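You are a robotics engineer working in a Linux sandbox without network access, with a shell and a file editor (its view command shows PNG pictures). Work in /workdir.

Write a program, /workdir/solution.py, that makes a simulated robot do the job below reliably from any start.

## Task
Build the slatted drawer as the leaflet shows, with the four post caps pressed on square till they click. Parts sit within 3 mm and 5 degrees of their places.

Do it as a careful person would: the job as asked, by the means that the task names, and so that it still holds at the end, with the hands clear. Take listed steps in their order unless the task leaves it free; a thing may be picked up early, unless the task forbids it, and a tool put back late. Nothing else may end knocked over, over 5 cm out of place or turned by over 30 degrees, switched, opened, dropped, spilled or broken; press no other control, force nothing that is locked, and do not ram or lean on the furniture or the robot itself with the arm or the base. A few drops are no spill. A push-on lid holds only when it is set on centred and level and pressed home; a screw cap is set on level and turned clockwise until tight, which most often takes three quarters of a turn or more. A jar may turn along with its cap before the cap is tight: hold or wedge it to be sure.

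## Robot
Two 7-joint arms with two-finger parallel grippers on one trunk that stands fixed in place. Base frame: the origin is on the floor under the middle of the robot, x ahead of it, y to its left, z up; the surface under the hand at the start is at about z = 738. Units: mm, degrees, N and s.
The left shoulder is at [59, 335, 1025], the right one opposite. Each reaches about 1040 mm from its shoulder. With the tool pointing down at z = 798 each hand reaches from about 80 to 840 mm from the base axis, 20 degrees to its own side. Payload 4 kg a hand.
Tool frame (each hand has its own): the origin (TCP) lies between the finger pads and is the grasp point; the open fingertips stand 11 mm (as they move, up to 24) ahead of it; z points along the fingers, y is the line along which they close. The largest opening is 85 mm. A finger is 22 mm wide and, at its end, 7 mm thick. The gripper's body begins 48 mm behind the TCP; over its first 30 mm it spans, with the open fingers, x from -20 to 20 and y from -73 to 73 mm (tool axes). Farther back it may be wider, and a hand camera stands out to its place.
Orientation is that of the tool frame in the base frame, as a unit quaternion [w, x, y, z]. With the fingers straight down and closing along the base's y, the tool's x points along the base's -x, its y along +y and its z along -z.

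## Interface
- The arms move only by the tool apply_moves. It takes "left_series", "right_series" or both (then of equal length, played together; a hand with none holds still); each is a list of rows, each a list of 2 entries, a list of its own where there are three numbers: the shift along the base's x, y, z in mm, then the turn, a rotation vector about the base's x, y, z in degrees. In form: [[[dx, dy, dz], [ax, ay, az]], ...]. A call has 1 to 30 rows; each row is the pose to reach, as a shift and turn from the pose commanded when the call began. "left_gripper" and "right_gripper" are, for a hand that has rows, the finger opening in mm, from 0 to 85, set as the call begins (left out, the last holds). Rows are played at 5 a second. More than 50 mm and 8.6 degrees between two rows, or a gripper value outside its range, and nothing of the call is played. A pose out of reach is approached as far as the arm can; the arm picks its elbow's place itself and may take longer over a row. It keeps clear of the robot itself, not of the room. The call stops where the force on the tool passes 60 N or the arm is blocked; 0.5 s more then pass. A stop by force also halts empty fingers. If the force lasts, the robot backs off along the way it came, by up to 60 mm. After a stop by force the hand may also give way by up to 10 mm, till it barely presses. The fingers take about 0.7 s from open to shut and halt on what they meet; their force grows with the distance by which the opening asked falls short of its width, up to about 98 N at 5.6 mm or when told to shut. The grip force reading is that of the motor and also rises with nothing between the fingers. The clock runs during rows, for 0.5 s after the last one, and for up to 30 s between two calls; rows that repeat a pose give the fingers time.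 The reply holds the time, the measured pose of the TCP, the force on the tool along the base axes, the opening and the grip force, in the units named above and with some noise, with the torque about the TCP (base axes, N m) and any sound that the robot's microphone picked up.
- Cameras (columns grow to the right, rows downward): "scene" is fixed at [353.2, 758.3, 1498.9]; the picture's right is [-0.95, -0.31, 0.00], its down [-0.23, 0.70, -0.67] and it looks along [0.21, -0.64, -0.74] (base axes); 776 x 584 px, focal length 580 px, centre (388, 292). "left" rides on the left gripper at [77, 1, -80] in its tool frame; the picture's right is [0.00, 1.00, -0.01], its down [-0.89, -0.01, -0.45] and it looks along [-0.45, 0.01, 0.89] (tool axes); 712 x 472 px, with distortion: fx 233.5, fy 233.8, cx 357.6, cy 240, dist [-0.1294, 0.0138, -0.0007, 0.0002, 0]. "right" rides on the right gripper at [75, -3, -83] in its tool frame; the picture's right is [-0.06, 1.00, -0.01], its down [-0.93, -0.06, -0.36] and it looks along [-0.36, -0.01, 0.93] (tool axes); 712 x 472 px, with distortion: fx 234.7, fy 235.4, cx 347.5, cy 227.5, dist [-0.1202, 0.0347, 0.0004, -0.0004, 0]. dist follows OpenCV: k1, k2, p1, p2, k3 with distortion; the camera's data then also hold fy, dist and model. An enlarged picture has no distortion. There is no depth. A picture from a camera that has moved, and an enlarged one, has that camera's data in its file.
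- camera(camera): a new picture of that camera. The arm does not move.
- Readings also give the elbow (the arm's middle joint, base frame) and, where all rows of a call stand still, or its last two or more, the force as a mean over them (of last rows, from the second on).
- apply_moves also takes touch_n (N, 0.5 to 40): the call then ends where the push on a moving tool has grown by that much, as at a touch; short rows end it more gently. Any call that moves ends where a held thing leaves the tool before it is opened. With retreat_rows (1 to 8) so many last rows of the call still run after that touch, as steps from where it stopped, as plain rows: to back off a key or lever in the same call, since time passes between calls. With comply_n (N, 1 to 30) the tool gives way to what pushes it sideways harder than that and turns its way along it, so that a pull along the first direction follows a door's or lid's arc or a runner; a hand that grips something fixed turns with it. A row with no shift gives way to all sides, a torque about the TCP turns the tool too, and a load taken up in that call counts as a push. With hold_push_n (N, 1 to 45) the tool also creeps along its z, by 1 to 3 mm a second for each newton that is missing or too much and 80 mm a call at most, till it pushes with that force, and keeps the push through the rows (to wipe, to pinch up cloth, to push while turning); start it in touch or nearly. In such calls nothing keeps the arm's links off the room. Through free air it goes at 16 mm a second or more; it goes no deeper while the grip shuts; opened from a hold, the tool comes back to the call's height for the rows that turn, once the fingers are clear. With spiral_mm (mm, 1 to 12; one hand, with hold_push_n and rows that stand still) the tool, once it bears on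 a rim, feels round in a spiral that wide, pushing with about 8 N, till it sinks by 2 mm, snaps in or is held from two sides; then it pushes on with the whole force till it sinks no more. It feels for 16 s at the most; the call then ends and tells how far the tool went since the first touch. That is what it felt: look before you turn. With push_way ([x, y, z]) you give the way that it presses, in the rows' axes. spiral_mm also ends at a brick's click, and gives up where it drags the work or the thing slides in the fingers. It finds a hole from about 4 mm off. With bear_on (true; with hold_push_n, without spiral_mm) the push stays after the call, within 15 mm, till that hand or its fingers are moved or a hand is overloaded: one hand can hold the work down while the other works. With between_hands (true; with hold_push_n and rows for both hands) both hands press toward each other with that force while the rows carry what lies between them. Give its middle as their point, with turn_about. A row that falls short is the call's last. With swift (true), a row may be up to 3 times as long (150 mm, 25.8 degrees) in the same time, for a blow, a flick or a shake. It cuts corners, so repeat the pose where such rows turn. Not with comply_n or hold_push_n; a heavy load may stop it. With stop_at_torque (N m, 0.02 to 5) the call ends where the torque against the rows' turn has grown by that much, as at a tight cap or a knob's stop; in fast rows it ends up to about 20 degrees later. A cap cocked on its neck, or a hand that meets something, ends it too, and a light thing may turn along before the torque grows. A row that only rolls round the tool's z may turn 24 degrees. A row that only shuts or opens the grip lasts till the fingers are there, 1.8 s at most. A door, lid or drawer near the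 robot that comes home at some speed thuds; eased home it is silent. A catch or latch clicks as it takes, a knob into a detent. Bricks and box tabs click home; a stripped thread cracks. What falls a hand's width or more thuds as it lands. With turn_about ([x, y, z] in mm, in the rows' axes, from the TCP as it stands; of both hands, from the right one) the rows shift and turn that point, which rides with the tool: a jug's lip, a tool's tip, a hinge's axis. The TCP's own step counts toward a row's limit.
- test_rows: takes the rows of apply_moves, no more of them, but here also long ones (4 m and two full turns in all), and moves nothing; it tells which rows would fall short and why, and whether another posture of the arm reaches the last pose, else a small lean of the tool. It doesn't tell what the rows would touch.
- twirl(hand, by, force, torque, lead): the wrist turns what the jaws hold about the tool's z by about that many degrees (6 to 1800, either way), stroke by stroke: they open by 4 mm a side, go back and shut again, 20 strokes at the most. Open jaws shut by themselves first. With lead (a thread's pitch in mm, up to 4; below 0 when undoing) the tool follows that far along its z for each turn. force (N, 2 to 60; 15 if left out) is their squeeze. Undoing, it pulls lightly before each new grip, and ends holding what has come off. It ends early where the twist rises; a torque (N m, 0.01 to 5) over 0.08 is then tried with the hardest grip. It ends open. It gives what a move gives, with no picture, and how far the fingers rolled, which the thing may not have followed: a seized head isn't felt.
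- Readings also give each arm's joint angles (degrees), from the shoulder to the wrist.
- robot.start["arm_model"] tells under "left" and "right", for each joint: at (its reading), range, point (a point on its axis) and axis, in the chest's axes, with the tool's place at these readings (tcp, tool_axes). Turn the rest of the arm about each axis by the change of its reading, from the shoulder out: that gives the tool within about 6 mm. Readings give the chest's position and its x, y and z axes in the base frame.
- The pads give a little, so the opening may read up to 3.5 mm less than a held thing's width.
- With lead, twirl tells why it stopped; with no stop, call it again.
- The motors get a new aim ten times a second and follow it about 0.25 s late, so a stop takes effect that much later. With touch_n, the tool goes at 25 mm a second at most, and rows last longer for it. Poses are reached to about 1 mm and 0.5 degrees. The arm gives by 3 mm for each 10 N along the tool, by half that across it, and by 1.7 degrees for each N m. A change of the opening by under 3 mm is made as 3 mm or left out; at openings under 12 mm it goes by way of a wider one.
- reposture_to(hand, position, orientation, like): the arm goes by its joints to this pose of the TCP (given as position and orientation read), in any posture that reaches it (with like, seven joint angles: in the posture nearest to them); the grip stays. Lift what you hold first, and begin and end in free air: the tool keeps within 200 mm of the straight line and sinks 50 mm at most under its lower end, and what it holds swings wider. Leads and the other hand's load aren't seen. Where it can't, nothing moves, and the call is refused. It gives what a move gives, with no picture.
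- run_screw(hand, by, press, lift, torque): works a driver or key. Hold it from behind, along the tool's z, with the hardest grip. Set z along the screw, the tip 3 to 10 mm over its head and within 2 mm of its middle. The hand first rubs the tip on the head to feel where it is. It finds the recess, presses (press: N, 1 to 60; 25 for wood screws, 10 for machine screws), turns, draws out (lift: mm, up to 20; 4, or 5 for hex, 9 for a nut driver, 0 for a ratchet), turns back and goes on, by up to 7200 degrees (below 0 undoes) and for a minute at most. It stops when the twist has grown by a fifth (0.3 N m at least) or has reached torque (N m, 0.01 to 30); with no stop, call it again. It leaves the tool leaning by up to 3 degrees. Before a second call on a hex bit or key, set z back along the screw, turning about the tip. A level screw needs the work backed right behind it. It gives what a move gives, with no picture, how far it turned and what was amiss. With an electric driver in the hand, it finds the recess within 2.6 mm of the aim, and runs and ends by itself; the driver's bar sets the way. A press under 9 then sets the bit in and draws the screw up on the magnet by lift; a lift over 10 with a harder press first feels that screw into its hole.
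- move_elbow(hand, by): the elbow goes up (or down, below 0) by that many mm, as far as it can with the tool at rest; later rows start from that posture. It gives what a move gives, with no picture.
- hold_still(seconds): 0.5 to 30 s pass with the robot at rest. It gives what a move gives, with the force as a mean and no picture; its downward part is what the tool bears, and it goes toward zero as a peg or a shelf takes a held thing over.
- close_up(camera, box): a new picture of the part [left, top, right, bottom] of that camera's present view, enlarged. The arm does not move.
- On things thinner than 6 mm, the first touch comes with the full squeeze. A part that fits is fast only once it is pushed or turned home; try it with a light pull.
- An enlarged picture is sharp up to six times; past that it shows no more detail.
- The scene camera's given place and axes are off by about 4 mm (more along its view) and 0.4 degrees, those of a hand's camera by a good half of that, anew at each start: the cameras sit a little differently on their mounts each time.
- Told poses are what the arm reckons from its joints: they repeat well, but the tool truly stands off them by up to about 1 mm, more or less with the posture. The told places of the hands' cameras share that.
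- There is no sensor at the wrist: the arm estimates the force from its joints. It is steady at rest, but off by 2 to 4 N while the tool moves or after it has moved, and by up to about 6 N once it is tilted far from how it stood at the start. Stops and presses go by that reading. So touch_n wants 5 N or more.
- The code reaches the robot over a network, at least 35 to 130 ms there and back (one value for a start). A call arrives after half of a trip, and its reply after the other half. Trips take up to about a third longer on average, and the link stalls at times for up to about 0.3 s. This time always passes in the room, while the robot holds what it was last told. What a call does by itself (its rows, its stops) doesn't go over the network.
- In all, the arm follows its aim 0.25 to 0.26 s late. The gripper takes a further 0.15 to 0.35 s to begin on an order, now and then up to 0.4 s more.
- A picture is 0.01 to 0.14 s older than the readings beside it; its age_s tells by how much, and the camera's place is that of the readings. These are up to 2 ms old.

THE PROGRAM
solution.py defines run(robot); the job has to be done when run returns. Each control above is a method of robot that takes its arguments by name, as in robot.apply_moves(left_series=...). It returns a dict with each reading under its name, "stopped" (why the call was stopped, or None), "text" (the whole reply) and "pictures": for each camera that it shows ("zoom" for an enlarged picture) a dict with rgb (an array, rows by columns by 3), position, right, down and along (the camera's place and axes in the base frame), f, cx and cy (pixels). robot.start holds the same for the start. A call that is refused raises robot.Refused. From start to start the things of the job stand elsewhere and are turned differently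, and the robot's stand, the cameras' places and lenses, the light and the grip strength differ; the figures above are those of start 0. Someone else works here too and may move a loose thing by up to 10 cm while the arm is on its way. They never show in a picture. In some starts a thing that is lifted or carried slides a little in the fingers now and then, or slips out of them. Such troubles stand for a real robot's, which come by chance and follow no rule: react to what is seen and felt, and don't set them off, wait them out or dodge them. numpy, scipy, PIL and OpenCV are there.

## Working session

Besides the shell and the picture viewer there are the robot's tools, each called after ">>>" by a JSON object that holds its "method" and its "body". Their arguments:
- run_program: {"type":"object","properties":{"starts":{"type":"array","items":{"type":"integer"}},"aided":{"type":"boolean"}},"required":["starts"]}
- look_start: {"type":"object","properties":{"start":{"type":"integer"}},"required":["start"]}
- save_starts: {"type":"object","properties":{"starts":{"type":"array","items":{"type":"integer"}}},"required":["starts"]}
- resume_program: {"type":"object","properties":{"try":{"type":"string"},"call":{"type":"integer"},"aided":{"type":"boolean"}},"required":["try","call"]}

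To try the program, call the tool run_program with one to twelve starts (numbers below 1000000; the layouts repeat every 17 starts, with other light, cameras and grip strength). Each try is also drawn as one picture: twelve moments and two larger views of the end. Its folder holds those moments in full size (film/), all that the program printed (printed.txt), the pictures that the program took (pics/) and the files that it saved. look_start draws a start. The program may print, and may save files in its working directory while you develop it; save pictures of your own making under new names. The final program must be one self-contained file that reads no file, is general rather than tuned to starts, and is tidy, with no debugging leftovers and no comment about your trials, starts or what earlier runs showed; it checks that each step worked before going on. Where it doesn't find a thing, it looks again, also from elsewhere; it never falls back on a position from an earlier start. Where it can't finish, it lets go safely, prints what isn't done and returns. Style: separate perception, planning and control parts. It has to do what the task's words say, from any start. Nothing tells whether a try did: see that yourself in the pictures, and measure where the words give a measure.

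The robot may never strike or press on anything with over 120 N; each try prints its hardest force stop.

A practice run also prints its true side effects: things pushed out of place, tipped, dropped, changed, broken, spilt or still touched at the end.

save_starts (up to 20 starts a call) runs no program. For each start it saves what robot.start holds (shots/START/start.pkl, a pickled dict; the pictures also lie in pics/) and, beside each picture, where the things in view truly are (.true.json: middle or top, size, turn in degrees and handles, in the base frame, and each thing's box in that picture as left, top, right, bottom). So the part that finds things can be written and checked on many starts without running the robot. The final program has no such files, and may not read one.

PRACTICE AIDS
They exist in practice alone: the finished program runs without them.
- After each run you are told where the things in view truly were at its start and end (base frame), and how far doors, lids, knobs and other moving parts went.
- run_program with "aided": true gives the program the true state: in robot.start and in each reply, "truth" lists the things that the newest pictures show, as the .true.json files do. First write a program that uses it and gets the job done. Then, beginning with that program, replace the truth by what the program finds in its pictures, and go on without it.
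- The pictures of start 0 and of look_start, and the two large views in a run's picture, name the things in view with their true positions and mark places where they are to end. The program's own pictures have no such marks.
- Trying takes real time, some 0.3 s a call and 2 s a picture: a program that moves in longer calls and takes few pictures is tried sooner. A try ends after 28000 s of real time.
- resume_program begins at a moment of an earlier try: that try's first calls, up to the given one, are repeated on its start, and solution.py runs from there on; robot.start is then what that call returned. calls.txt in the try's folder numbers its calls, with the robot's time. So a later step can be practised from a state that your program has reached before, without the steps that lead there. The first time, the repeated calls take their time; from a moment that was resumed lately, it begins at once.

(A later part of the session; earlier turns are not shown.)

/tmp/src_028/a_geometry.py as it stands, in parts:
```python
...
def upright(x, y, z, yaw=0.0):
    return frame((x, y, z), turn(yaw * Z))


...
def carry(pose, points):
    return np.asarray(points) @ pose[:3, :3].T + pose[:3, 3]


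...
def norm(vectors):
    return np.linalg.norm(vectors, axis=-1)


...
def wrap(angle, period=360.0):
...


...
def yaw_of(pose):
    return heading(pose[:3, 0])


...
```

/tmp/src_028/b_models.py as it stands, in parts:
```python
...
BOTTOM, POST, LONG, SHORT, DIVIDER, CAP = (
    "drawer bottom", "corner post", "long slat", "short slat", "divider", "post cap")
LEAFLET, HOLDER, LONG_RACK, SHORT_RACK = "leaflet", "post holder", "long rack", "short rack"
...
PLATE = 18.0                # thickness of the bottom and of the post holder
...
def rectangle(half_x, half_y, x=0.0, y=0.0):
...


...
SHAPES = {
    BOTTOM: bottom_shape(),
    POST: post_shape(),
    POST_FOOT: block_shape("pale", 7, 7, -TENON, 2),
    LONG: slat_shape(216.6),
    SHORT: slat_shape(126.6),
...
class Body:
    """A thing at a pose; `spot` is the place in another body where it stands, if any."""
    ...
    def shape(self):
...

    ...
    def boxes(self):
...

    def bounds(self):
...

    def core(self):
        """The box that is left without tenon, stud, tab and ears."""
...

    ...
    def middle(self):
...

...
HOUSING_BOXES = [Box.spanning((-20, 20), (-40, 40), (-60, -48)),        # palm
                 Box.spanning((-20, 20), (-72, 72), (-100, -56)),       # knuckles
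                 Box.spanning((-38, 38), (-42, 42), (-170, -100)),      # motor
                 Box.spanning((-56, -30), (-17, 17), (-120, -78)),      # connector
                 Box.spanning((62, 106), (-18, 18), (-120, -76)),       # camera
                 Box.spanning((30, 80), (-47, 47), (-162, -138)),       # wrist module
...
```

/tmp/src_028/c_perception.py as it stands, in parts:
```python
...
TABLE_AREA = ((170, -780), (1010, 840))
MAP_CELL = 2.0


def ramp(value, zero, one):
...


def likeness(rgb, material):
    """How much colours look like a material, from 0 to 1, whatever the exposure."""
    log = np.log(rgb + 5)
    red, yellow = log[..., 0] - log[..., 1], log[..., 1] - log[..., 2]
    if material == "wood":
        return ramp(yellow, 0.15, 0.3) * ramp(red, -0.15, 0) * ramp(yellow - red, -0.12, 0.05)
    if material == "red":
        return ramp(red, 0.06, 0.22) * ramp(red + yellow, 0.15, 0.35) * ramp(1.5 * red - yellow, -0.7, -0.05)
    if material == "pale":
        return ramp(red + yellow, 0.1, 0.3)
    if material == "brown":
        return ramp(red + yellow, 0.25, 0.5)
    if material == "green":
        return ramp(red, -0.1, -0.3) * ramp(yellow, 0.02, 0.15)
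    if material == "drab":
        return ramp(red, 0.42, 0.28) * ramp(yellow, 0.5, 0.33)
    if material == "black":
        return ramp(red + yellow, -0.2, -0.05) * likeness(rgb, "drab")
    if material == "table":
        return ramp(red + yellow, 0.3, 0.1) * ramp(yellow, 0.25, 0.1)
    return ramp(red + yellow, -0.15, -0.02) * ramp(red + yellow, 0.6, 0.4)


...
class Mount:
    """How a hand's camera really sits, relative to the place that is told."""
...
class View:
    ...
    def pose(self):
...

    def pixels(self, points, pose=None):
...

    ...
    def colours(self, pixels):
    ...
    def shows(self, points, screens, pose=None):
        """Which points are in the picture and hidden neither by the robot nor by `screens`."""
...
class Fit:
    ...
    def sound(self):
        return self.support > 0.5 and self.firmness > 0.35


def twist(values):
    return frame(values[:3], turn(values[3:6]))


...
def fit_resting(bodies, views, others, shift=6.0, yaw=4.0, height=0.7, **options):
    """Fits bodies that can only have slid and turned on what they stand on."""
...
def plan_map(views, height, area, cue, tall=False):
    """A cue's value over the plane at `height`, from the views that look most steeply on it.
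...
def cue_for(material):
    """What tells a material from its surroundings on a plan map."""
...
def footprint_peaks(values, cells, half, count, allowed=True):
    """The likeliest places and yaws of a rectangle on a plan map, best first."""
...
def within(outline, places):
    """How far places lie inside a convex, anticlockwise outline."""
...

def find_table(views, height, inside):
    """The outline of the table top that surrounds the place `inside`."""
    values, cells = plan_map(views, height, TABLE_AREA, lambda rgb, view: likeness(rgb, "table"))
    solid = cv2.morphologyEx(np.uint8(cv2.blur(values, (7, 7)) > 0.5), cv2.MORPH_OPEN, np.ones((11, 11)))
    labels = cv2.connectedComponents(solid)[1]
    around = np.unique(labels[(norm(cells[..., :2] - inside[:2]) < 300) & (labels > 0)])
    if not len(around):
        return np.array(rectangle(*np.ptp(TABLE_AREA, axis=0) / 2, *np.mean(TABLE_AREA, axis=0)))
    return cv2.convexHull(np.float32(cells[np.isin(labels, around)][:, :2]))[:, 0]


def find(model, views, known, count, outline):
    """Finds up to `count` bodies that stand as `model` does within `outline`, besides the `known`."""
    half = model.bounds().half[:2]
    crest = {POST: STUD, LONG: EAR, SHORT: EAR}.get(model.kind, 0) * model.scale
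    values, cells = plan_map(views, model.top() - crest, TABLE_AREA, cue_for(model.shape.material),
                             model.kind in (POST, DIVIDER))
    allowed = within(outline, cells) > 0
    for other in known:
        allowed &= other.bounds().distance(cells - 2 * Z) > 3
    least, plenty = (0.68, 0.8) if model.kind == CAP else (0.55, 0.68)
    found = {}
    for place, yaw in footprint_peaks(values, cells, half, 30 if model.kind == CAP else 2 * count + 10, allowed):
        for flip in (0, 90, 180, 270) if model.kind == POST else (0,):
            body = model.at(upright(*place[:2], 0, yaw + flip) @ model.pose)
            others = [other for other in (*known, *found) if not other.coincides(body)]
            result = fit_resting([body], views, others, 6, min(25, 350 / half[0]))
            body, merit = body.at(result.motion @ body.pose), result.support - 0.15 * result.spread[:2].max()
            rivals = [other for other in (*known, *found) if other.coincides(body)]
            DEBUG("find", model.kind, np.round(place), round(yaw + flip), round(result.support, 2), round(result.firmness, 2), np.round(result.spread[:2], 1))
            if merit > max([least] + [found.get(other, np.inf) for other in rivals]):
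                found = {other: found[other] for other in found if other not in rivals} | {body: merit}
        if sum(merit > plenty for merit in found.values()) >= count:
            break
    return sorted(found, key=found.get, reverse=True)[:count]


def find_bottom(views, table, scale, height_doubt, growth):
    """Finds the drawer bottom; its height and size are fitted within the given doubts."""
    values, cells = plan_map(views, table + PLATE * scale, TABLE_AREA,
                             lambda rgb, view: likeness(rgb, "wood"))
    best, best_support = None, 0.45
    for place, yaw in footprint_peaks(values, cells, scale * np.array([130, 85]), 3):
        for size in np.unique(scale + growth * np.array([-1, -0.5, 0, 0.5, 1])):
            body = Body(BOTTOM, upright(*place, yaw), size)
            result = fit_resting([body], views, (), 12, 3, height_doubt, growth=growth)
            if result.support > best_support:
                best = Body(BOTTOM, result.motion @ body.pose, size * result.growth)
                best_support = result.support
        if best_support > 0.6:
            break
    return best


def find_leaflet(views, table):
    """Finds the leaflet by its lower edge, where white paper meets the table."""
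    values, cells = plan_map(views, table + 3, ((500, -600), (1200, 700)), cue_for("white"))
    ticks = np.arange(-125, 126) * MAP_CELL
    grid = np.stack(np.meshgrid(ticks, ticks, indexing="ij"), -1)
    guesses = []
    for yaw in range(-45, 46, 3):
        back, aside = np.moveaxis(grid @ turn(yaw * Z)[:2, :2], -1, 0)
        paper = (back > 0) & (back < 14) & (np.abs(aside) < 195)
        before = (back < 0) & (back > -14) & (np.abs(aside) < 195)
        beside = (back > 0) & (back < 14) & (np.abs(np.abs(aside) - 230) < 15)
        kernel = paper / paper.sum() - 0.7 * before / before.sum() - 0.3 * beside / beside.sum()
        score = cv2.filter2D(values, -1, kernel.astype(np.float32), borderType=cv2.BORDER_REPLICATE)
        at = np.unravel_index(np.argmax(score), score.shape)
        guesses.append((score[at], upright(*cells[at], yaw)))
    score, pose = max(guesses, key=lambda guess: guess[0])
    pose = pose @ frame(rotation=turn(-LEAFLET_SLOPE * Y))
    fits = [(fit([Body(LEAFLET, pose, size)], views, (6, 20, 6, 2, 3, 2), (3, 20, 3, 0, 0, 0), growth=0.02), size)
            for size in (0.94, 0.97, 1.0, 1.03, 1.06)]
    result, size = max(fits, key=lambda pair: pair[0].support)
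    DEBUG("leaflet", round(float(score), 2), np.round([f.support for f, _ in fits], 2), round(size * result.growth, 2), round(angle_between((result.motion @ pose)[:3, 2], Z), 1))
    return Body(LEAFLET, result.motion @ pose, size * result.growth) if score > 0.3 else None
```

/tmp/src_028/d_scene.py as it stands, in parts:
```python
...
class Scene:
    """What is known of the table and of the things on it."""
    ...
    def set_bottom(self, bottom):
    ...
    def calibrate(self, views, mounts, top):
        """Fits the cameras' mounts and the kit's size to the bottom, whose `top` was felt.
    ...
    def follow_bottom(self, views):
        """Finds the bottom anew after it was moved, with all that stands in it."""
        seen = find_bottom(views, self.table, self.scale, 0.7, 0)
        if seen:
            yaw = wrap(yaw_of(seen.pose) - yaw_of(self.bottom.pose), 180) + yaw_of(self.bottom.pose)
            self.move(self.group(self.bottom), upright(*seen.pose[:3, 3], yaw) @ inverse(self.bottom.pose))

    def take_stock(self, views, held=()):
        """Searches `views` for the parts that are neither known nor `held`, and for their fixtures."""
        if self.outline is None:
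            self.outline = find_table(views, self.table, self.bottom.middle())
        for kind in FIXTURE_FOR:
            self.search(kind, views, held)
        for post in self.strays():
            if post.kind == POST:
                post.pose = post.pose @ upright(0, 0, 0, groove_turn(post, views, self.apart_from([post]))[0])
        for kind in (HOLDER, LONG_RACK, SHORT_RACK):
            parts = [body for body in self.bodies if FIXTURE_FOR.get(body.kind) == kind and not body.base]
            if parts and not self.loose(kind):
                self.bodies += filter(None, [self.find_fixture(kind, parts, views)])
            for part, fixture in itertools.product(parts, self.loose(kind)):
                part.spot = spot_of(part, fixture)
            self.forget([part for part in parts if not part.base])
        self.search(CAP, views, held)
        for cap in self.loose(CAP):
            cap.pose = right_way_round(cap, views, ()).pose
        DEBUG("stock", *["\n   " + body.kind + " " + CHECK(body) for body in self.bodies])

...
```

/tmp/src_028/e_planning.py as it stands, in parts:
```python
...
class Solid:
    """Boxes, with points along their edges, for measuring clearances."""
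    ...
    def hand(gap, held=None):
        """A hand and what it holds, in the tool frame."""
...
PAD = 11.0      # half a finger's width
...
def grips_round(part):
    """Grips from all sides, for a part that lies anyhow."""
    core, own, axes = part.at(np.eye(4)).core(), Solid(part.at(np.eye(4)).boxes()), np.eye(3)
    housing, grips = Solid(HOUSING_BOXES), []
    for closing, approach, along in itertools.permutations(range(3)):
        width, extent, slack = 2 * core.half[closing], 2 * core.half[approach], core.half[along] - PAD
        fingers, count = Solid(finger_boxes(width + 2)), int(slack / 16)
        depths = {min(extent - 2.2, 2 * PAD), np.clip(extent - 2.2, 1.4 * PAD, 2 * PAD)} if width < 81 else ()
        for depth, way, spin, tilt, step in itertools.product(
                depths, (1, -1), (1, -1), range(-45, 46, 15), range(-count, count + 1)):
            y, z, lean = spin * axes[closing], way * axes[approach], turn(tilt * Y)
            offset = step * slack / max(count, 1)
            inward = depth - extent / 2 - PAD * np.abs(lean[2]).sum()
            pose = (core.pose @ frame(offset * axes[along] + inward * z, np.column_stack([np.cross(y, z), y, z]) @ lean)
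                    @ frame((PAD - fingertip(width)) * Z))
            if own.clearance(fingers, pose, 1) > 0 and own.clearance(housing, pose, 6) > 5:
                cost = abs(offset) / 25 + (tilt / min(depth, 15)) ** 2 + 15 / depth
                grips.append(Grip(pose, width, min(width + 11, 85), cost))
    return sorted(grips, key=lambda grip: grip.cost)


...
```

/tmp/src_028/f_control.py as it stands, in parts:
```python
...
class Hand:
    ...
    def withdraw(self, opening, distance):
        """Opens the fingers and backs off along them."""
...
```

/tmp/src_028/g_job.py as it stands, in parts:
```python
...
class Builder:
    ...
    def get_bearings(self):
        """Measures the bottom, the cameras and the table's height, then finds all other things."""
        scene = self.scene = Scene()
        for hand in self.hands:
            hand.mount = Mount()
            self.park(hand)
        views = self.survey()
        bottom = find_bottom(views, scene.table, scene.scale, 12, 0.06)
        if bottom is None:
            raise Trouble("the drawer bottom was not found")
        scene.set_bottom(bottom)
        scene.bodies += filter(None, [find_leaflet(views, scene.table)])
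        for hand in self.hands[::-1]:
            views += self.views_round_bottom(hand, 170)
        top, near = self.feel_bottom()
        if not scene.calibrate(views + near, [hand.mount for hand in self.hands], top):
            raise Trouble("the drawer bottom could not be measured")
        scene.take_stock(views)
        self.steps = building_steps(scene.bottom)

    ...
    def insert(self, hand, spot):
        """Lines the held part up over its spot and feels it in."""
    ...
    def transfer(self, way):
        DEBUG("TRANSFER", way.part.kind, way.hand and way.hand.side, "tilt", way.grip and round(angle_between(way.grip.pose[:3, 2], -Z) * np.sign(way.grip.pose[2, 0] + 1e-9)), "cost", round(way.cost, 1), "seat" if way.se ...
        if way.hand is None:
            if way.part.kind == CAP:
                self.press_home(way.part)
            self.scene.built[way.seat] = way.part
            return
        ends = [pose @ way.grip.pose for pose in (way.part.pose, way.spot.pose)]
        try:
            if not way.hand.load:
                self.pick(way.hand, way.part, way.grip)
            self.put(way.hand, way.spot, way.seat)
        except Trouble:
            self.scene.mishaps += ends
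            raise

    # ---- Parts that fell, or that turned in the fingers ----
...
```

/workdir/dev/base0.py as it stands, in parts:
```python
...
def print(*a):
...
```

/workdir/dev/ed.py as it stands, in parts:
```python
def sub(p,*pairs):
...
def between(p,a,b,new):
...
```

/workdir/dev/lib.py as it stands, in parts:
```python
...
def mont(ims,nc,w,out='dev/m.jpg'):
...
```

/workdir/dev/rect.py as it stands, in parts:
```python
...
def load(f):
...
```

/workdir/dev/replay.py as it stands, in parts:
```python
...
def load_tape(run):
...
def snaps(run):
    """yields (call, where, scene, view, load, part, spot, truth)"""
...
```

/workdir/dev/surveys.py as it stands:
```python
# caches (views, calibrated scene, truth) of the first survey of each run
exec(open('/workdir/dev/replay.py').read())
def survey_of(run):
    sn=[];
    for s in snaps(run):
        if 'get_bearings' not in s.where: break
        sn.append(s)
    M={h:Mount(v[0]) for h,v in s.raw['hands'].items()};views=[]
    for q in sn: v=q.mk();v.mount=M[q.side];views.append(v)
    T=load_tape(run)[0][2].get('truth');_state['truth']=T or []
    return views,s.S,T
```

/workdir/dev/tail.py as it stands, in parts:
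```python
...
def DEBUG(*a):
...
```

```bash
cd /workdir && cat > dev/t32.py <<'E'
exec(open('/workdir/dev/replay.py').read())
T=load_tape('029_start285')
prev=None
for i,(n,k,r) in enumerate(T[:170]):
    b=[t for t in r.get('truth') or [] if t['name']==BOTTOM]
    if b and b[0]['centre']!=prev: prev=b[0]['centre']; print(i,prev,b[0]['yaw'],b[0]['foot_top_z'])
for i in (57,59,104,106,107): r=T[i][2]; print(i,r['left_position'],r['left_orientation'],r['right_position'],r['right_elbow'],r['left_elbow'])
prev=None
for s in snaps('029_start285'):
    if s.i>170: break
    if s.S.bottom and (prev is None or norm(prev-s.S.bottom.middle())>.1): prev=s.S.bottom.middle(); print('model',s.i,prev.round(1),round(yaw_of(s.S.bottom.pose)),s.S.scale)
E
OMP_NUM_THREADS=1 python3 dev/t32.py
```

```text
0 [593.0, -23.0, 758.0] 71.0 [749.0, 767.0]
57 [439.6, 520.4, 1069.7] [-0.003, -0.706, 0.708, 0.002] [460.4, -780.2, 829.5] [290.9, -562.0, 1289.0] [161.0, 387.0, 1429.0]
59 [439.6, 520.3, 1069.7] [-0.002, -0.706, 0.708, 0.003] [460.6, -780.2, 779.4] [302.2, -574.0, 1267.1] [161.0, 387.0, 1429.0]
104 [279.0, -373.7, 944.1] [0.037, 0.152, 0.985, -0.078] [439.8, -520.0, 1070.0] [147.1, -416.1, 1426.8] [219.0, -14.1, 1207.1]
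106 [320.1, -385.1, 943.9] [0.189, -0.156, 0.965, -0.096] [439.8, -520.0, 1069.9] [147.1, -416.1, 1426.8] [169.9, -33.9, 1205.9]
107 [320.3, -385.0, 944.3] [0.189, -0.156, 0.965, -0.096] [439.8, -520.0, 1070.0] [147.1, -416.1, 1426.8] [171.0, -33.0, 1206.1]
model 38 [ 494.4 -788.6  765.4] 166 1.0659648796384882
model 95 [ 399.5 -759.   765.1] 166 1.001534756535347
model 143 [593.3 -23.7 757.7] 72 0.9512734793052047
model 165 [593.  -22.1 757.9] 71 0.9466850241505586
```

```bash
cd /workdir && cat > dev/t33.py <<'E'
exec(open('/workdir/dev/replay.py').read())
views=[]
for s in snaps('029_start285'):
    if s.i>36: break
    views.append(s.mk())
values, cells = plan_map(views, 738 + PLATE, TABLE_AREA, lambda rgb, view: likeness(rgb, "wood"))
rgb=np.dstack([plan_map(views, 756, TABLE_AREA, lambda rgb, view: rgb[...,k])[0] for k in range(3)])
for place,yaw in footprint_peaks(values, cells, np.array([130, 85]), 6):
    out=[]
    for size in (0.94,.97,1,1.03,1.06):
        body = Body(BOTTOM, upright(*place, yaw), size)
        r = fit_resting([body], views, (), 12, 3, 12, growth=.06); out.append('%.2f/%.2f/%.1f'%(r.support,r.firmness,r.spread[:2].max()))
    print(place,round(yaw),*out)
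mont([rgb[::-1,::-1].astype('u1'),np.dstack([255*values[::-1,::-1]]*3).astype('u1')],1,810)
E
OMP_NUM_THREADS=1 python3 dev/t33.py
```

```text
[372. 516. 756.] 81 0.49/0.33/0.4 0.49/0.33/0.4 0.53/0.35/0.3 0.49/0.35/0.4 0.47/0.35/0.3
[ 488. -780.  756.] 169 0.73/0.73/0.8 0.72/0.71/0.8 0.73/0.73/0.8 0.72/0.67/0.8 0.75/0.67/0.8
[ 356. -722.  756.] 147 0.34/0.26/1.1 0.33/0.24/1.1 0.31/0.21/1.2 0.30/0.21/1.1 0.28/0.19/1.1
[ 668. -780.  756.] 6 0.37/0.22/1.4 0.34/0.21/1.5 0.34/0.21/1.4 0.29/0.22/1.7 0.28/0.21/1.7
[594. -22. 756.] 72 0.95/0.95/0.1 0.94/0.94/0.1 0.79/0.73/0.1 0.41/0.38/0.2 0.31/0.25/0.2
[1008.  674.  756.] 144 0.23/0.21/1.4 0.23/0.20/1.4 0.24/0.19/1.4 0.21/0.18/1.4 0.21/0.18/1.4
```

View /workdir/dev/m.jpg

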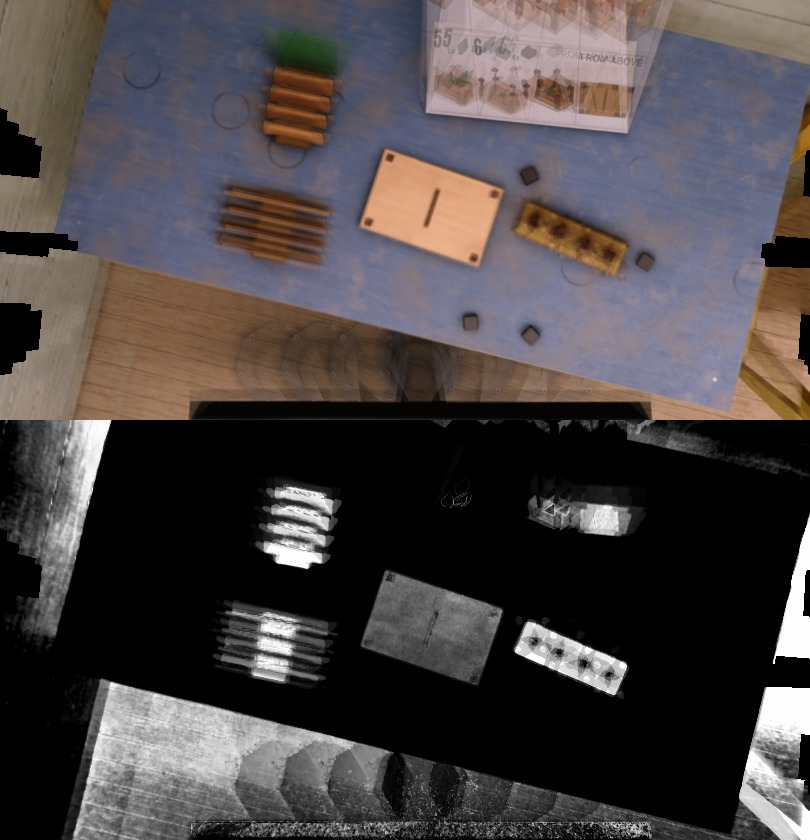

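```bash
cd /workdir && cat > dev/t34.py <<'E'
exec(open('/workdir/dev/replay.py').read())
seen={}
for d in sorted(glob.glob('runs/0*_start*'),reverse=True):
    if os.path.exists(d+'/tape.pkl'): seen.setdefault(int(d.split('start')[1].split('_')[0]),os.path.basename(d))
out={}
for st,run in sorted(seen.items()):
    V=[];S=None
    try:
        for s in snaps(run):
            if 'get_bearings' not in s['where']: S=s.S; H=s.raw['hands']; break
            V.append(s)
    except Exception as e: print(run,e); continue
    if S is None: continue
    V=V[-25:]; rec={}
    views=[s.mk() for s in V]
    for v,s in zip(views,V): v.mount=Mount(H[s.side][0]); v.side=s.side
    scr=[b for o in S.bodies for b in o.boxes()]
    g=np.linspace(-.7,.7,5)
    for kind in SHAPES:
        P=[]
        for b in S.bodies:
            if b.kind==kind:
                c=b.core()
                for ax in range(3):
                    if kind in (BOTTOM,LEAFLET,HOLDER) and ax<2: continue
                    for sg in (1,-1):
                        P.append(carry(c.pose,np.roll([(sg*(1+.5/c.half[ax]),a,e) for a in g for e in g],ax,axis=1)*c.half))
        if not P: continue
        P=np.vstack(P)
        for side in ('left','right'):
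            C=[v.colours(v.pixels(P[ok])[None])[0] for v in views if v.side==side for ok in [v.shows(P,scr)] if ok.any()]
            if C: rec[kind,side]=np.vstack(C)
    for side in ('left','right'):
        P=np.array([(x,y,S.table) for x in range(400,700,30) for y in range(-400,500,30)],float)
        rec['table',side]=np.vstack([v.colours(v.pixels(P[ok])[None])[0] for v in views if v.side==side for ok in [v.shows(P,scr)] if ok.any()])
    out[st]=rec
pickle.dump((seen,out),open('dev/colours.pkl','wb')); print(len(out))
E
time OMP_NUM_THREADS=1 python3 dev/t34.py
cat > dev/t35.py <<'E'
exec(open('/workdir/dev/lib.py').read())
seen,out=pickle.load(open('dev/colours.pkl','rb'))
def ry(C): l=np.log(C+5); return np.median(l[:,0]-l[:,1]),np.median(l[:,1]-l[:,2])
for kind in [*SHAPES,'table']:
    R=[(st,side,*ry(rec[kind,side]),likeness(rec[kind,side],SHAPES[kind].material if kind in SHAPES else kind).mean(),*ry(rec['table',side]),*ry(rec[BOTTOM,side]),*ry(rec.get((LEAFLET,side),np.ones((1,3))))) for st,rec in out.items() for side in ('left','right') if (kind,side) in rec and len(rec[kind,side])>50]
    if not R: continue
    A=np.array([r[2:] for r in R])
    print('%-14s'%kind,'red %.2f±%.2f yel %.2f±%.2f'%(A[:,0].mean(),A[:,0].std(),A[:,1].mean(),A[:,1].std()),'like',np.percentile(A[:,2],[0,2,10,50]).round(2),'sd rel table',(A[:,:2]-A[:,3:5]).std(0).round(2),'bottom',(A[:,:2]-A[:,5:7]).std(0).round(2),'leaf',(A[:,:2]-A[:,7:9]).std(0).round(2),'worst',[R[k][0] for k in np.argsort(A[:,2])[:3]])
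E
OMP_NUM_THREADS=1 python3 dev/t35.py
```

```text
016_start0 'types.SimpleNamespace' object is not subscriptable
016_start1 'types.SimpleNamespace' object is not subscriptable
018_start2 'types.SimpleNamespace' object is not subscriptable
021_start3 'types.SimpleNamespace' object is not subscriptable
016_start4 'types.SimpleNamespace' object is not subscriptable
017_start5 'types.SimpleNamespace' object is not subscriptable
022_start6 'types.SimpleNamespace' object is not subscriptable
017_start7 'types.SimpleNamespace' object is not subscriptable
017_start8 'types.SimpleNamespace' object is not subscriptable
017_start9 'types.SimpleNamespace' object is not subscriptable
017_start10 'types.SimpleNamespace' object is not subscriptable
017_start11 'types.SimpleNamespace' object is not subscriptable
017_start12 'types.SimpleNamespace' object is not subscriptable
017_start13 'types.SimpleNamespace' object is not subscriptable
017_start14 'types.SimpleNamespace' object is not subscriptable
024_start16 'types.SimpleNamespace' object is not subscriptable
014_start102 'types.SimpleNamespace' object is not subscriptable
014_start104 'types.SimpleNamespace' object is not subscriptable
014_start106 'types.SimpleNamespace' object is not subscriptable
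014_start107 'types.SimpleNamespace' object is not subscriptable
014_start108 'types.SimpleNamespace' object is not subscriptable
014_start109 'types.SimpleNamespace' object is not subscriptable
014_start111 'types.SimpleNamespace' object is not subscriptable
014_start113 'types.SimpleNamespace' object is not subscriptable
014_start114 'types.SimpleNamespace' object is not subscriptable
014_start116 'types.SimpleNamespace' object is not subscriptable
014_start117 'types.SimpleNamespace' object is not subscriptable
014_start118 'types.SimpleNamespace' object is not subscriptable
025_start204 'types.SimpleNamespace' object is not subscriptable
026_start205 'types.SimpleNamespace' object is not subscriptable
026_start206 'types.SimpleNamespace' object is not subscriptable
026_start207 'types.SimpleNamespace' object is not subscriptable
026_start208 'types.SimpleNamespace' object is not subscriptable
026_start209 'types.SimpleNamespace' object is not subscriptable
026_start210 'types.SimpleNamespace' object is not subscriptable
026_start211 'types.SimpleNamespace' object is not subscriptable
026_start212 'types.SimpleNamespace' object is not subscriptable
026_start213 'types.SimpleNamespace' object is not subscriptable
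025_start214 'types.SimpleNamespace' object is not subscriptable
025_start215 'types.SimpleNamespace' object is not subscriptable
025_start216 'types.SimpleNamespace' object is not subscriptable
025_start217 'types.SimpleNamespace' object is not subscriptable
025_start218 'types.SimpleNamespace' object is not subscriptable
027_start219 'types.SimpleNamespace' object is not subscriptable
025_start220 'types.SimpleNamespace' object is not subscriptable
027_start225 'types.SimpleNamespace' object is not subscriptable
027_start230 'types.SimpleNamespace' object is not subscriptable
027_start231 'types.SimpleNamespace' object is not subscriptable
027_start232 'types.SimpleNamespace' object is not subscriptable
027_start233 'types.SimpleNamespace' object is not subscriptable
027_start234 'types.SimpleNamespace' object is not subscriptable
027_start236 'types.SimpleNamespace' object is not subscriptable
027_start238 'types.SimpleNamespace' object is not subscriptable
027_start253 'types.SimpleNamespace' object is not subscriptable
028_start255 'types.SimpleNamespace' object is not subscriptable
028_start256 'types.SimpleNamespace' object is not subscriptable
028_start257 'types.SimpleNamespace' object is not subscriptable
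028_start258 'types.SimpleNamespace' object is not subscriptable
028_start260 'types.SimpleNamespace' object is not subscriptable
028_start261 'types.SimpleNamespace' object is not subscriptable
028_start262 'types.SimpleNamespace' object is not subscriptable
028_start263 'types.SimpleNamespace' object is not subscriptable
028_start269 'types.SimpleNamespace' object is not subscriptable
028_start271 'types.SimpleNamespace' object is not subscriptable
029_start274 'types.SimpleNamespace' object is not subscriptable
029_start276 'types.SimpleNamespace' object is not subscriptable
029_start281 'types.SimpleNamespace' object is not subscriptable
029_start282 'types.SimpleNamespace' object is not subscriptable
029_start283 'types.SimpleNamespace' object is not subscriptable
029_start284 'types.SimpleNamespace' object is not subscriptable
029_start285 'types.SimpleNamespace' object is not subscriptable
029_start287 'types.SimpleNamespace' object is not subscriptable
0
real	0m11.266s
user	0m4.361s
sys	0m2.538s
```

```bash
cd /workdir && sed -i "s/s\['where'\]/s.where/" dev/t34.py && time OMP_NUM_THREADS=1 python3 dev/t34.py | tail -3; OMP_NUM_THREADS=1 python3 dev/t35.py
```

```text
Traceback (most recent call last):
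  File "/workdir/dev/t34.py", line 35, in <module>
    rec['table',side]=np.vstack([v.colours(v.pixels(P[ok])[None])[0] for v in views if v.side==side for ok in [v.shows(P,scr)] if ok.any()])
                      ~~~~~~~~~^^^^^^^^^^^^^^^^^^^^^^^^^^^^^^^^^^^^^^^^^^^^^^^^^^^^^^^^^^^^^^^^^^^^^^^^^^^^^^^^^^^^^^^^^^^^^^^^^^^^^^^^^^^^^
ValueError: need at least one array to concatenate

real	0m2.432s
user	0m1.987s
sys	0m0.200s
```

```bash
cd /workdir && sed -i "s/if S is None: continue/if S is None or len(V)<25: continue/" dev/t34.py && time OMP_NUM_THREADS=1 python3 dev/t34.py | tail -3; OMP_NUM_THREADS=1 python3 dev/t35.py
```

```text
67
drawer bottom  red 0.19±0.07 yel 0.52±0.13 like [0.32 0.67 0.97 1.  ] sd rel table [0.06 0.12] bottom [0. 0.] leaf [0.06 0.14] worst [285, 285, 206]
corner post    red 0.58±0.11 yel 0.42±0.18 like [0.68 0.8  0.89 0.96] sd rel table [0.1  0.18] bottom [0.09 0.19] leaf [0.1 0.2] worst [281, 238, 255]
long slat      red 0.32±0.08 yel 0.78±0.27 like [0.56 0.57 0.69 0.88] sd rel table [0.08 0.27] bottom [0.07 0.26] leaf [0.08 0.28] worst [232, 285, 283]
short slat     red 0.37±0.09 yel 1.03±0.29 like [0.6  0.71 0.87 0.98] sd rel table [0.08 0.3 ] bottom [0.07 0.28] leaf [0.08 0.31] worst [285, 104, 232]
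divider        red -0.55±0.09 yel 0.44±0.11 like [0.66 0.72 0.8  0.92] sd rel table [0.09 0.09] bottom [0.11 0.14] leaf [0.09 0.13] worst [213, 287, 285]
post cap       red 0.02±0.07 yel 0.01±0.07 like [0.26 0.37 0.5  0.83] sd rel table [0.04 0.04] bottom [0.05 0.12] leaf [0.06 0.11] worst [205, 205, 287]
post holder    red 0.33±0.07 yel 0.78±0.22 like [0.89 0.92 0.96 1.  ] sd rel table [0.06 0.21] bottom [0.06 0.2 ] leaf [0.07 0.24] worst [5, 108, 212]
long rack      red 0.42±0.08 yel 0.45±0.13 like [0.65 0.66 0.75 0.87] sd rel table [0.07 0.13] bottom [0.05 0.19] leaf [0.08 0.15] worst [233, 205, 102]
short rack     red 0.41±0.08 yel 0.52±0.15 like [0.54 0.57 0.73 0.89] sd rel table [0.07 0.14] bottom [0.05 0.22] leaf [0.08 0.19] worst [113, 215, 205]
leaflet        red 0.05±0.04 yel 0.08±0.05 like [0.53 0.64 0.69 0.77] sd rel table [0.03 0.04] bottom [0.05 0.1 ] leaf [0. 0.] worst [230, 14, 209]
table          red -0.07±0.06 yel -0.08±0.06 like [0.79 0.81 0.9  0.96] sd rel table [0. 0.] bottom [0.06 0.12] leaf [0.06 0.11] worst [253, 236, 117]
real	0m53.430s
user	0m49.675s
sys	0m1.201s
```

```bash
cd /workdir && cat > dev/t36.py <<'E'
exec(open('/workdir/dev/lib.py').read())
seen,out=pickle.load(open('dev/colours.pkl','rb'))
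im=np.full((700,900,3),255,'u1')
P=lambda r,y:(int(150+y*400),int(400-r*400))
for v in np.arange(-1,2,.25): cv2.line(im,P(-1,v),P(2,v),(220,)*3 if v else (0,)*3); cv2.line(im,P(v,-1),P(v,2),(220,)*3 if v else (0,)*3)
cv2.line(im,P(.27,.15),P(1.12,1),(0,0,0)); cv2.line(im,P(.27,.15),P(-.15,.15),(0,0,0))
col={BOTTOM:(220,200,0),POST:(255,0,0),LONG:(255,120,0),SHORT:(255,0,255),DIVIDER:(0,160,0),CAP:(0,0,0),LONG_RACK:(90,40,0),SHORT_RACK:(90,40,0),'table':(0,0,255),LEAFLET:(0,200,200)}
for st,rec in out.items():
    for (k,side),C in rec.items():
        if k in col and len(C)>50:
            C=C[C.sum(1)>=np.percentile(C.sum(1),60)]; l=np.log(C+5); cv2.circle(im,P(np.median(l[:,0]-l[:,1]),np.median(l[:,1]-l[:,2])),2,col[k],-1)
mont([im],1,900)
E
python3 dev/t36.py; cat dev/t11.py
```

```text
# take_stock on recorded surveys, with random colour casts
exec(open('/workdir/dev/surveys.py').read())
from multiprocessing import Pool
def one(a):
    global DEBUG
    run,seed=a;L=[];DEBUG=lambda *a:L.append(a)
    views,S0,T=survey_of(run);rng=np.random.default_rng(seed*100+len(run)+int(run[9:]))
    g=np.exp(rng.normal(0,.05,3)+rng.normal(0,.15)) if seed else np.ones(3)
    for v in views: v.rgb=np.clip(v.rgb*g,0,255).astype('f4')
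    S=Scene();S.set_bottom(S0.bottom);S.bodies+=[b for b in S0.bodies if b.kind==LEAFLET];t=time.process_time();S.take_stock(views)
    bad=[t['name'] for t in T if not any(b.kind==t['name'] and norm(b.middle()-t['centre'])<2.5 and abs(wrap(yaw_of(b.pose)-t['yaw'],b.shape.symmetry))<4 for b in S.bodies)]
    return '%s %d %s n=%d nobase=%d bad=%s finds=%d fix=%s xmin=%d %.0fs'%(run,seed,np.round(g,2),len(S.bodies),sum(b.kind in FIXTURE_FOR and not b.base for b in S.bodies),bad,sum(l[0]=='find' for l in L),[float(l[3]) for l in L if l[0]=='fixture'],S.outline[:,0].min(),time.process_time()-t)
runs=[r[5:] for p in sys.argv[2:] for r in sorted(glob.glob('runs/'+p))]
with Pool(os.cpu_count()) as P:
    for l in P.imap(one,[(r,s) for r in runs for s in eval(sys.argv[1])]):
        if 'n=22 nobase=0 bad=[]' not in l or os.environ.get('A'): print(l)
print('done',len(runs))
```

View /workdir/dev/m.jpg

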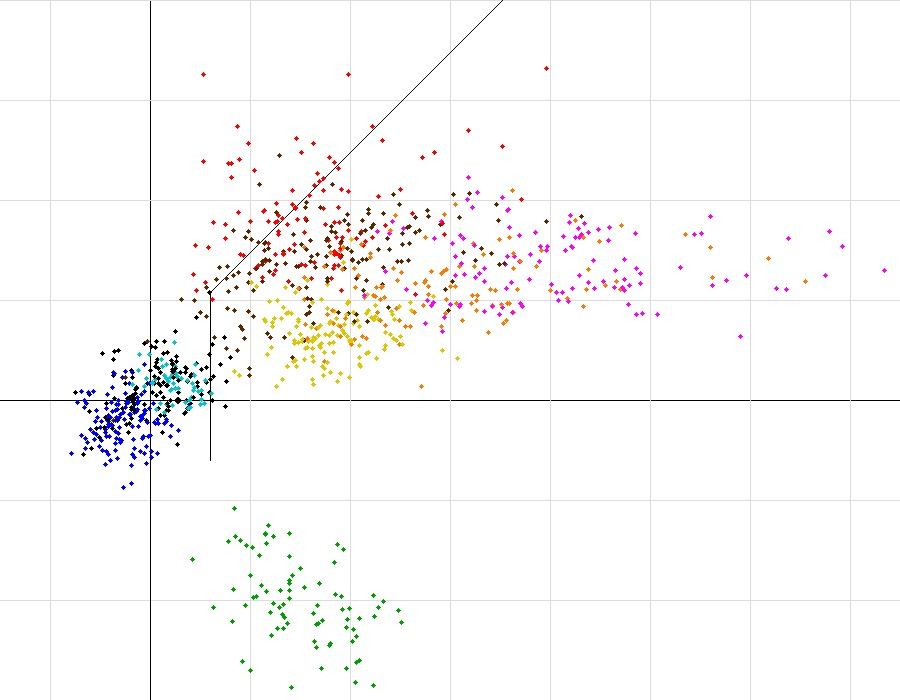

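```bash
cd /workdir && python3 - <<'E'
import sys; sys.path.insert(0,'dev')
from ed import *
p='src/c_perception.py'; g='src/g_job.py'; d='src/d_scene.py'; e='src/e_planning.py'
sub(p,'''        if material == "wood":
            return likeness(rgb, material) * ramp(red, -0.4, 0.9)
''','''        if material == "wood":
            return likeness(rgb, material) * ramp(red, -0.4, 0.9)
        if material == "pale":
            return ramp(red - blue, 0.2, 0.45) * ramp(red, 0, 0.5)
''')
between(p,'def find_table(','def find(model','''def find_table(views, height):
    """The outline of the table top in front of the robot."""
    values, cells = plan_map(views, height, TABLE_AREA, lambda rgb, view: likeness(rgb, "table"))
    solid = cv2.morphologyEx(np.uint8(cv2.blur(values, (7, 7)) > 0.5), cv2.MORPH_OPEN, np.ones((11, 11)))
    labels = cv2.connectedComponents(solid)[1]
    around = np.unique(labels[(norm(cells[..., :2] - WORK_CENTRE) < 300) & (labels > 0)])
    top = cells[np.isin(labels, around)][:, :2]
    if len(top) < 0.3 * labels.size:
        return np.array(rectangle(*np.ptp(TABLE_AREA, axis=0) / 2, *np.mean(TABLE_AREA, axis=0)))
    return cv2.convexHull(np.float32(top))[:, 0]


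''')
sub(p,'MAP_CELL = 2.0\n','WORK_CENTRE = (560, 50)\nMAP_CELL = 2.0\n')
between(p,'def find_bottom(','def find_leaflet','''def find_bottom(views, scene, height_doubt, growth):
    """Finds the drawer bottom on the table; its height and size are fitted within the given doubts."""
    values, cells = plan_map(views, scene.table + PLATE * scene.scale, TABLE_AREA, cue_for("pale"))
    half, best, best_merit = Body(BOTTOM, np.eye(4), scene.scale).bounds().half[:2], None, 0.45
    for place, yaw in footprint_peaks(values, cells, half, 6, within(scene.outline, cells) > 0):
        for size in np.unique(scene.scale + growth * np.array([-1, -0.5, 0, 0.5, 1])):
            body = Body(BOTTOM, upright(*place, yaw), size)
            result = fit_resting([body], views, (), 12, 3, height_doubt, growth=growth)
            DEBUG("find", BOTTOM, np.round(place), round(yaw), round(result.merit, 2))
            if result.merit > best_merit:
                best, best_merit = Body(BOTTOM, result.motion @ body.pose, size * result.growth), result.merit
        if best_merit > 0.7:
            break
    return best


''')
sub(p,'''        return self.support > 0.5 and self.firmness > 0.35
''','''        return self.support > 0.5 and self.firmness > 0.35

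    @property
    def merit(self):
        return self.support - 0.15 * self.spread[:2].max()
''','result.support - 0.15 * result.spread[:2].max()','result.merit')
sub(d,'find_bottom(views, self.table, self.scale, 0.7, 0)','find_bottom(views, self, 0.7, 0)','''        if self.outline is None:
            self.outline = find_table(views, self.table, self.bottom.middle())
''','')
sub(g,'        bottom = find_bottom(views, scene.table, scene.scale, 12, 0.06)\n','        scene.outline = find_table(views, scene.table)\n        bottom = find_bottom(views, scene, 12, 0.06)\n')
sub(g,'''        except Trouble:
            hand.withdraw(grip.opening, 45)
''','''        except Trouble:
            self.scene.mishaps.append(seen.pose @ grip.pose)
            hand.withdraw(grip.opening, 45)
''')
sub(e,'''    housing, grips = Solid(HOUSING_BOXES), []
    for closing, approach, along in itertools.permutations(range(3)):
        width, extent, slack = 2 * core.half[closing], 2 * core.half[approach], core.half[along] - PAD
''','''    housing, grips = Solid(HOUSING_BOXES), []
    for closing, approach, along in itertools.permutations(range(3)):
        overhang = 4.5 if (part.kind, closing, along) == (DIVIDER, 2, 0) else 0     # keeps off the tab
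        width, extent, slack = 2 * core.half[closing], 2 * core.half[approach], core.half[along] + overhang - PAD
''')
E
cat > dev/t37.py <<'E'
# whole get_bearings perception on recorded surveys, with extra colour casts
exec(open('/workdir/dev/replay.py').read())
from multiprocessing import Pool
seen,_=pickle.load(open('dev/colours.pkl','rb'))
def one(a):
    global DEBUG
    st,seed=a;run=seen[st];L=[];DEBUG=lambda *a:L.append(a);V=[];S0=None
    for s in snaps(run):
        if 'get_bearings' not in s.where: S0=s.S; break
        V.append(s)
    if S0 is None or len(V)<25: return ''
    V=V[:16]+V[-9:]; rng=np.random.default_rng(seed*1000+st)
    g0=rng.normal(0,.04,3); G={k:np.exp(g0+rng.normal(0,.025,3)+rng.normal(0,.1)) if seed else np.ones(3) for k in ('left','right')}; M={k:Mount() for k in G}
    views=[s.mk() for s in V]
    for v,s in zip(views,V): v.mount=M[s.side]; v.rgb=np.clip(v.rgb*G[s.side],0,255).astype('f4')
    if 'balance' in globals(): balance(views,16)
    S=Scene(); head='%s %d %s '%(run,seed,np.round(-np.diff(np.log(G['left'])),2))
    S.outline=find_table(views[:16],S.table); head+='area %.2f '%(cv2.contourArea(np.float32(S.outline))/cv2.contourArea(np.float32(S0.outline)))
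    b=find_bottom(views[:16],S,12,.06); nb=len(L)//5
    if b is None or norm(b.middle()-S0.bottom.middle())>25: return head+'BAD bottom'
    S.set_bottom(b); S.bodies+=filter(None,[find_leaflet(views[:16],S.table)])
    if not S.calibrate(views,list(M.values()),S0.bottom.pose[2,3]): return head+'BAD calib'
    S.take_stock(views)
    bad=[o.kind for o in S0.bodies if not any(b.kind==o.kind and norm(b.middle()-o.middle())<(2.5 if o.kind!=LEAFLET else 25) and abs(wrap(yaw_of(b.pose)-yaw_of(o.pose),b.shape.symmetry))<4 for b in S.bodies)]
    return head+'tries %d ds %.3f %s'%(nb,S.scale-S0.scale,'BAD %s'%bad if bad else '')
with Pool(2) as P:
    for l in P.imap(one,[(st,s) for st in (eval(sys.argv[2]) if sys.argv[2:] else sorted(seen)) for s in eval(sys.argv[1])]): print(l,flush=True)
E
time OMP_NUM_THREADS=1 timeout 560 python3 dev/t37.py "[0,1]" "[285,206,205,253,236,117,287,230,14,209]"
```

```text
029_start285 0 [-0. -0.] area 1.01 tries 1 ds -0.001 
029_start285 1 [-0.06 -0.01] area 1.02 tries 1 ds -0.000 
026_start206 0 [-0. -0.] area 1.00 tries 1 ds -0.000 
026_start206 1 [-0.07  0.02] area 1.00 tries 1 ds 0.000 
026_start205 0 [-0. -0.] area 1.01 tries 1 ds 0.000 BAD ['leaflet']
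026_start205 1 [ 0.04 -0.  ] area 0.98 tries 1 ds 0.000 
027_start253 0 [-0. -0.] area 1.00 tries 1 ds -0.000 
027_start253 1 [-0.04  0.13] area 0.77 tries 1 ds 0.000 
027_start236 0 [-0. -0.] area 0.99 tries 1 ds -0.000 
027_start236 1 [-0.01 -0.01] area 1.25 tries 1 ds -0.000 
014_start117 0 [-0. -0.] area 1.00 tries 1 ds -0.000 
014_start117 1 [0.05 0.03] area 0.92 tries 1 ds -0.000 
029_start287 0 [-0. -0.] area 1.00 tries 1 ds -0.000 
029_start287 1 [ 0.07 -0.02] area 1.00 tries 1 ds 0.000 
027_start230 0 [-0. -0.] area 0.99 tries 1 ds -0.000 
027_start230 1 [ 0.08 -0.1 ] area 0.99 tries 1 ds 0.000 
017_start14 0 [-0. -0.] area 0.99 tries 1 ds -0.000 
017_start14 1 [-0.01 -0.01] area 0.99 tries 1 ds 0.000 
026_start209 0 [-0. -0.] area 0.99 tries 1 ds -0.000 
026_start209 1 [-0.14  0.07] area 0.99 tries 1 ds -0.000 
real	3m29.748s
user	6m37.215s
sys	0m5.663s
```

```bash
cd /workdir && grep leaflet runs/026_start205/log.txt | head -3; (OMP_NUM_THREADS=1 python3 dev/t37.py "[2]" > /tmp/t37.txt 2>&1; grep -c . /tmp/t37.txt; grep -E "BAD|tries [2-9]|area (0.[0-8]|1.[1-9])|Error" /tmp/t37.txt)
```

```text
 36   45.7 leaflet 0.79 [0.75 0.85 0.8  0.81 0.89] 1.07 60.4
   leaflet at(888 54 847, -0) 
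Still running in the background as job /tmp/bash_jobs.1000/ebff0327bcab (pid 10675).
```

```bash
cat /tmp/bash_jobs.1000/ebff0327bcab/stdout; cd /workdir; grep -h " leaflet 0" runs/02[5-9]*/log.txt | awk '{print $4,$(NF-1),$NF}' | tr '\n' ';'
```

```text
 36   45.7 leaflet 0.79 [0.75 0.85 0.8  0.81 0.89] 1.07 60.4
   leaflet at(888 54 847, -0) 
67
016_start0 2 [0.03 0.04] area 0.89 tries 1 ds -0.000 
016_start1 2 [ 0.01 -0.07] area 1.13 tries 1 ds -0.000 
017_start9 2 [ 0.13 -0.16] area 1.17 tries 1 ds -0.000 BAD ['leaflet']
017_start11 2 [-0.05 -0.07] area 1.14 tries 1 ds -0.000 
017_start13 2 [-0.03 -0.04] area 1.27 tries 1 ds -0.000 
014_start102 2 [-0.04 -0.07] area 1.07 tries 1 ds -0.000 BAD ['leaflet']
014_start108 2 [-0.09 -0.02] area 1.18 tries 1 ds -0.000 
014_start111 2 [ 0.05 -0.12] area 1.00 tries 1 ds -0.000 BAD ['long rack']
014_start116 2 [-0.09  0.07] area 1.03 tries 1 ds -0.000 BAD ['post cap']
014_start117 2 [ 0.04 -0.03] area 1.15 tries 1 ds -0.000 
014_start118 2 [-0.07  0.11] area 0.87 tries 1 ds 0.000 
026_start206 2 [ 0.08 -0.07] area 1.20 tries 1 ds -0.000 
026_start207 2 [-0.01 -0.1 ] area 1.23 tries 1 ds -0.000 
026_start209 2 [ 0.1  -0.12] area 0.99 tries 1 ds -0.001 BAD ['corner post', 'post cap', 'post cap']
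025_start214 2 [ 0.1 -0.1] area 1.00 tries 1 ds -0.001 BAD ['long slat', 'long slat']
025_start215 2 [ 0.04 -0.04] area 1.02 tries 1 ds 0.000 BAD ['long slat', 'short slat']
025_start217 2 [ 0.06 -0.14] area 1.03 tries 1 ds -0.001 BAD ['leaflet', 'corner post']
025_start218 2 [-0.03  0.12] area 0.86 tries 1 ds -0.000 
027_start219 2 [-0.08  0.09] area 0.88 tries 1 ds -0.001 BAD ['corner post', 'corner post']
025_start220 2 [0.02 0.06] area 0.87 tries 1 ds -0.000 
028_start256 2 [0.07 0.02] area 0.88 tries 1 ds -0.000 
028_start262 2 [-0.   -0.06] area 1.18 tries 1 ds -0.000 
029_start276 2 [ 0.12 -0.16] area 1.28 tries 1 ds -0.000 
029_start281 2 [0.12 0.02] area 0.65 tries 1 ds 0.000 BAD ['leaflet', 'long slat', 'long slat', 'long slat', 'long slat', 'short slat', 'short slat', 'short slat', 'short slat', 'divider', 'long rack', 'short rack']
029_start282 2 [0.02 0.14] area 0.89 tries 1 ds 0.000 
029_start284 2 [-0.05  0.13] area 0.90 tries 1 ds -0.000 BAD ['leaflet']
029_start285 2 [ 0.14 -0.09] area 1.00 tries 1 ds 0.001 BAD ['long slat', 'long slat', 'post cap']
0.86 1.04 59.7;0.65 1.06 60.2;0.85 0.98 60.3;0.84 1.03 60.0;0.82 1.07 59.9;0.72 0.99 60.0;0.49 1.06 60.7;0.62 0.94 59.6;0.84 1.02 60.1;0.79 1.07 60.4;0.86 0.97 60.0;0.84 1.07 59.9;0.9 0.97 59.8;0.83 1.06 59.8;0.84 1.0 59.7;0.82 1.06 60.2;0.75 1.0 60.7;0.65 1.06 60.2;0.61 0.94 59.6;0.61 0.94 59.5;0.8 0.97 60.1;0.71 1.06 60.0;0.56 0.98 60.0;0.84 1.04 59.7;0.82 1.06 60.0;0.84 0.97 60.8;0.89 0.97 59.6;0.68 1.03 59.9;0.88 0.94 60.1;0.95 1.03 60.4;0.81 1.06 59.7;0.89 0.97 60.9;0.55 1.06 60.0;0.71 1.07 59.5;0.66 1.0 59.8;0.79 1.05 59.9;0.91 1.01 59.7;0.65 1.06 60.3;0.43 1.01 59.6;0.83 0.98 59.8;0.93 0.97 59.8;0.77 1.07 59.6;0.82 0.97 60.0;0.81 1.02 60.1;0.64 0.97 60.8;0.76 0.97 60.2;0.83 0.99 59.8;0.73 0.97 60.1;0.28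 0.96 59.4;
```

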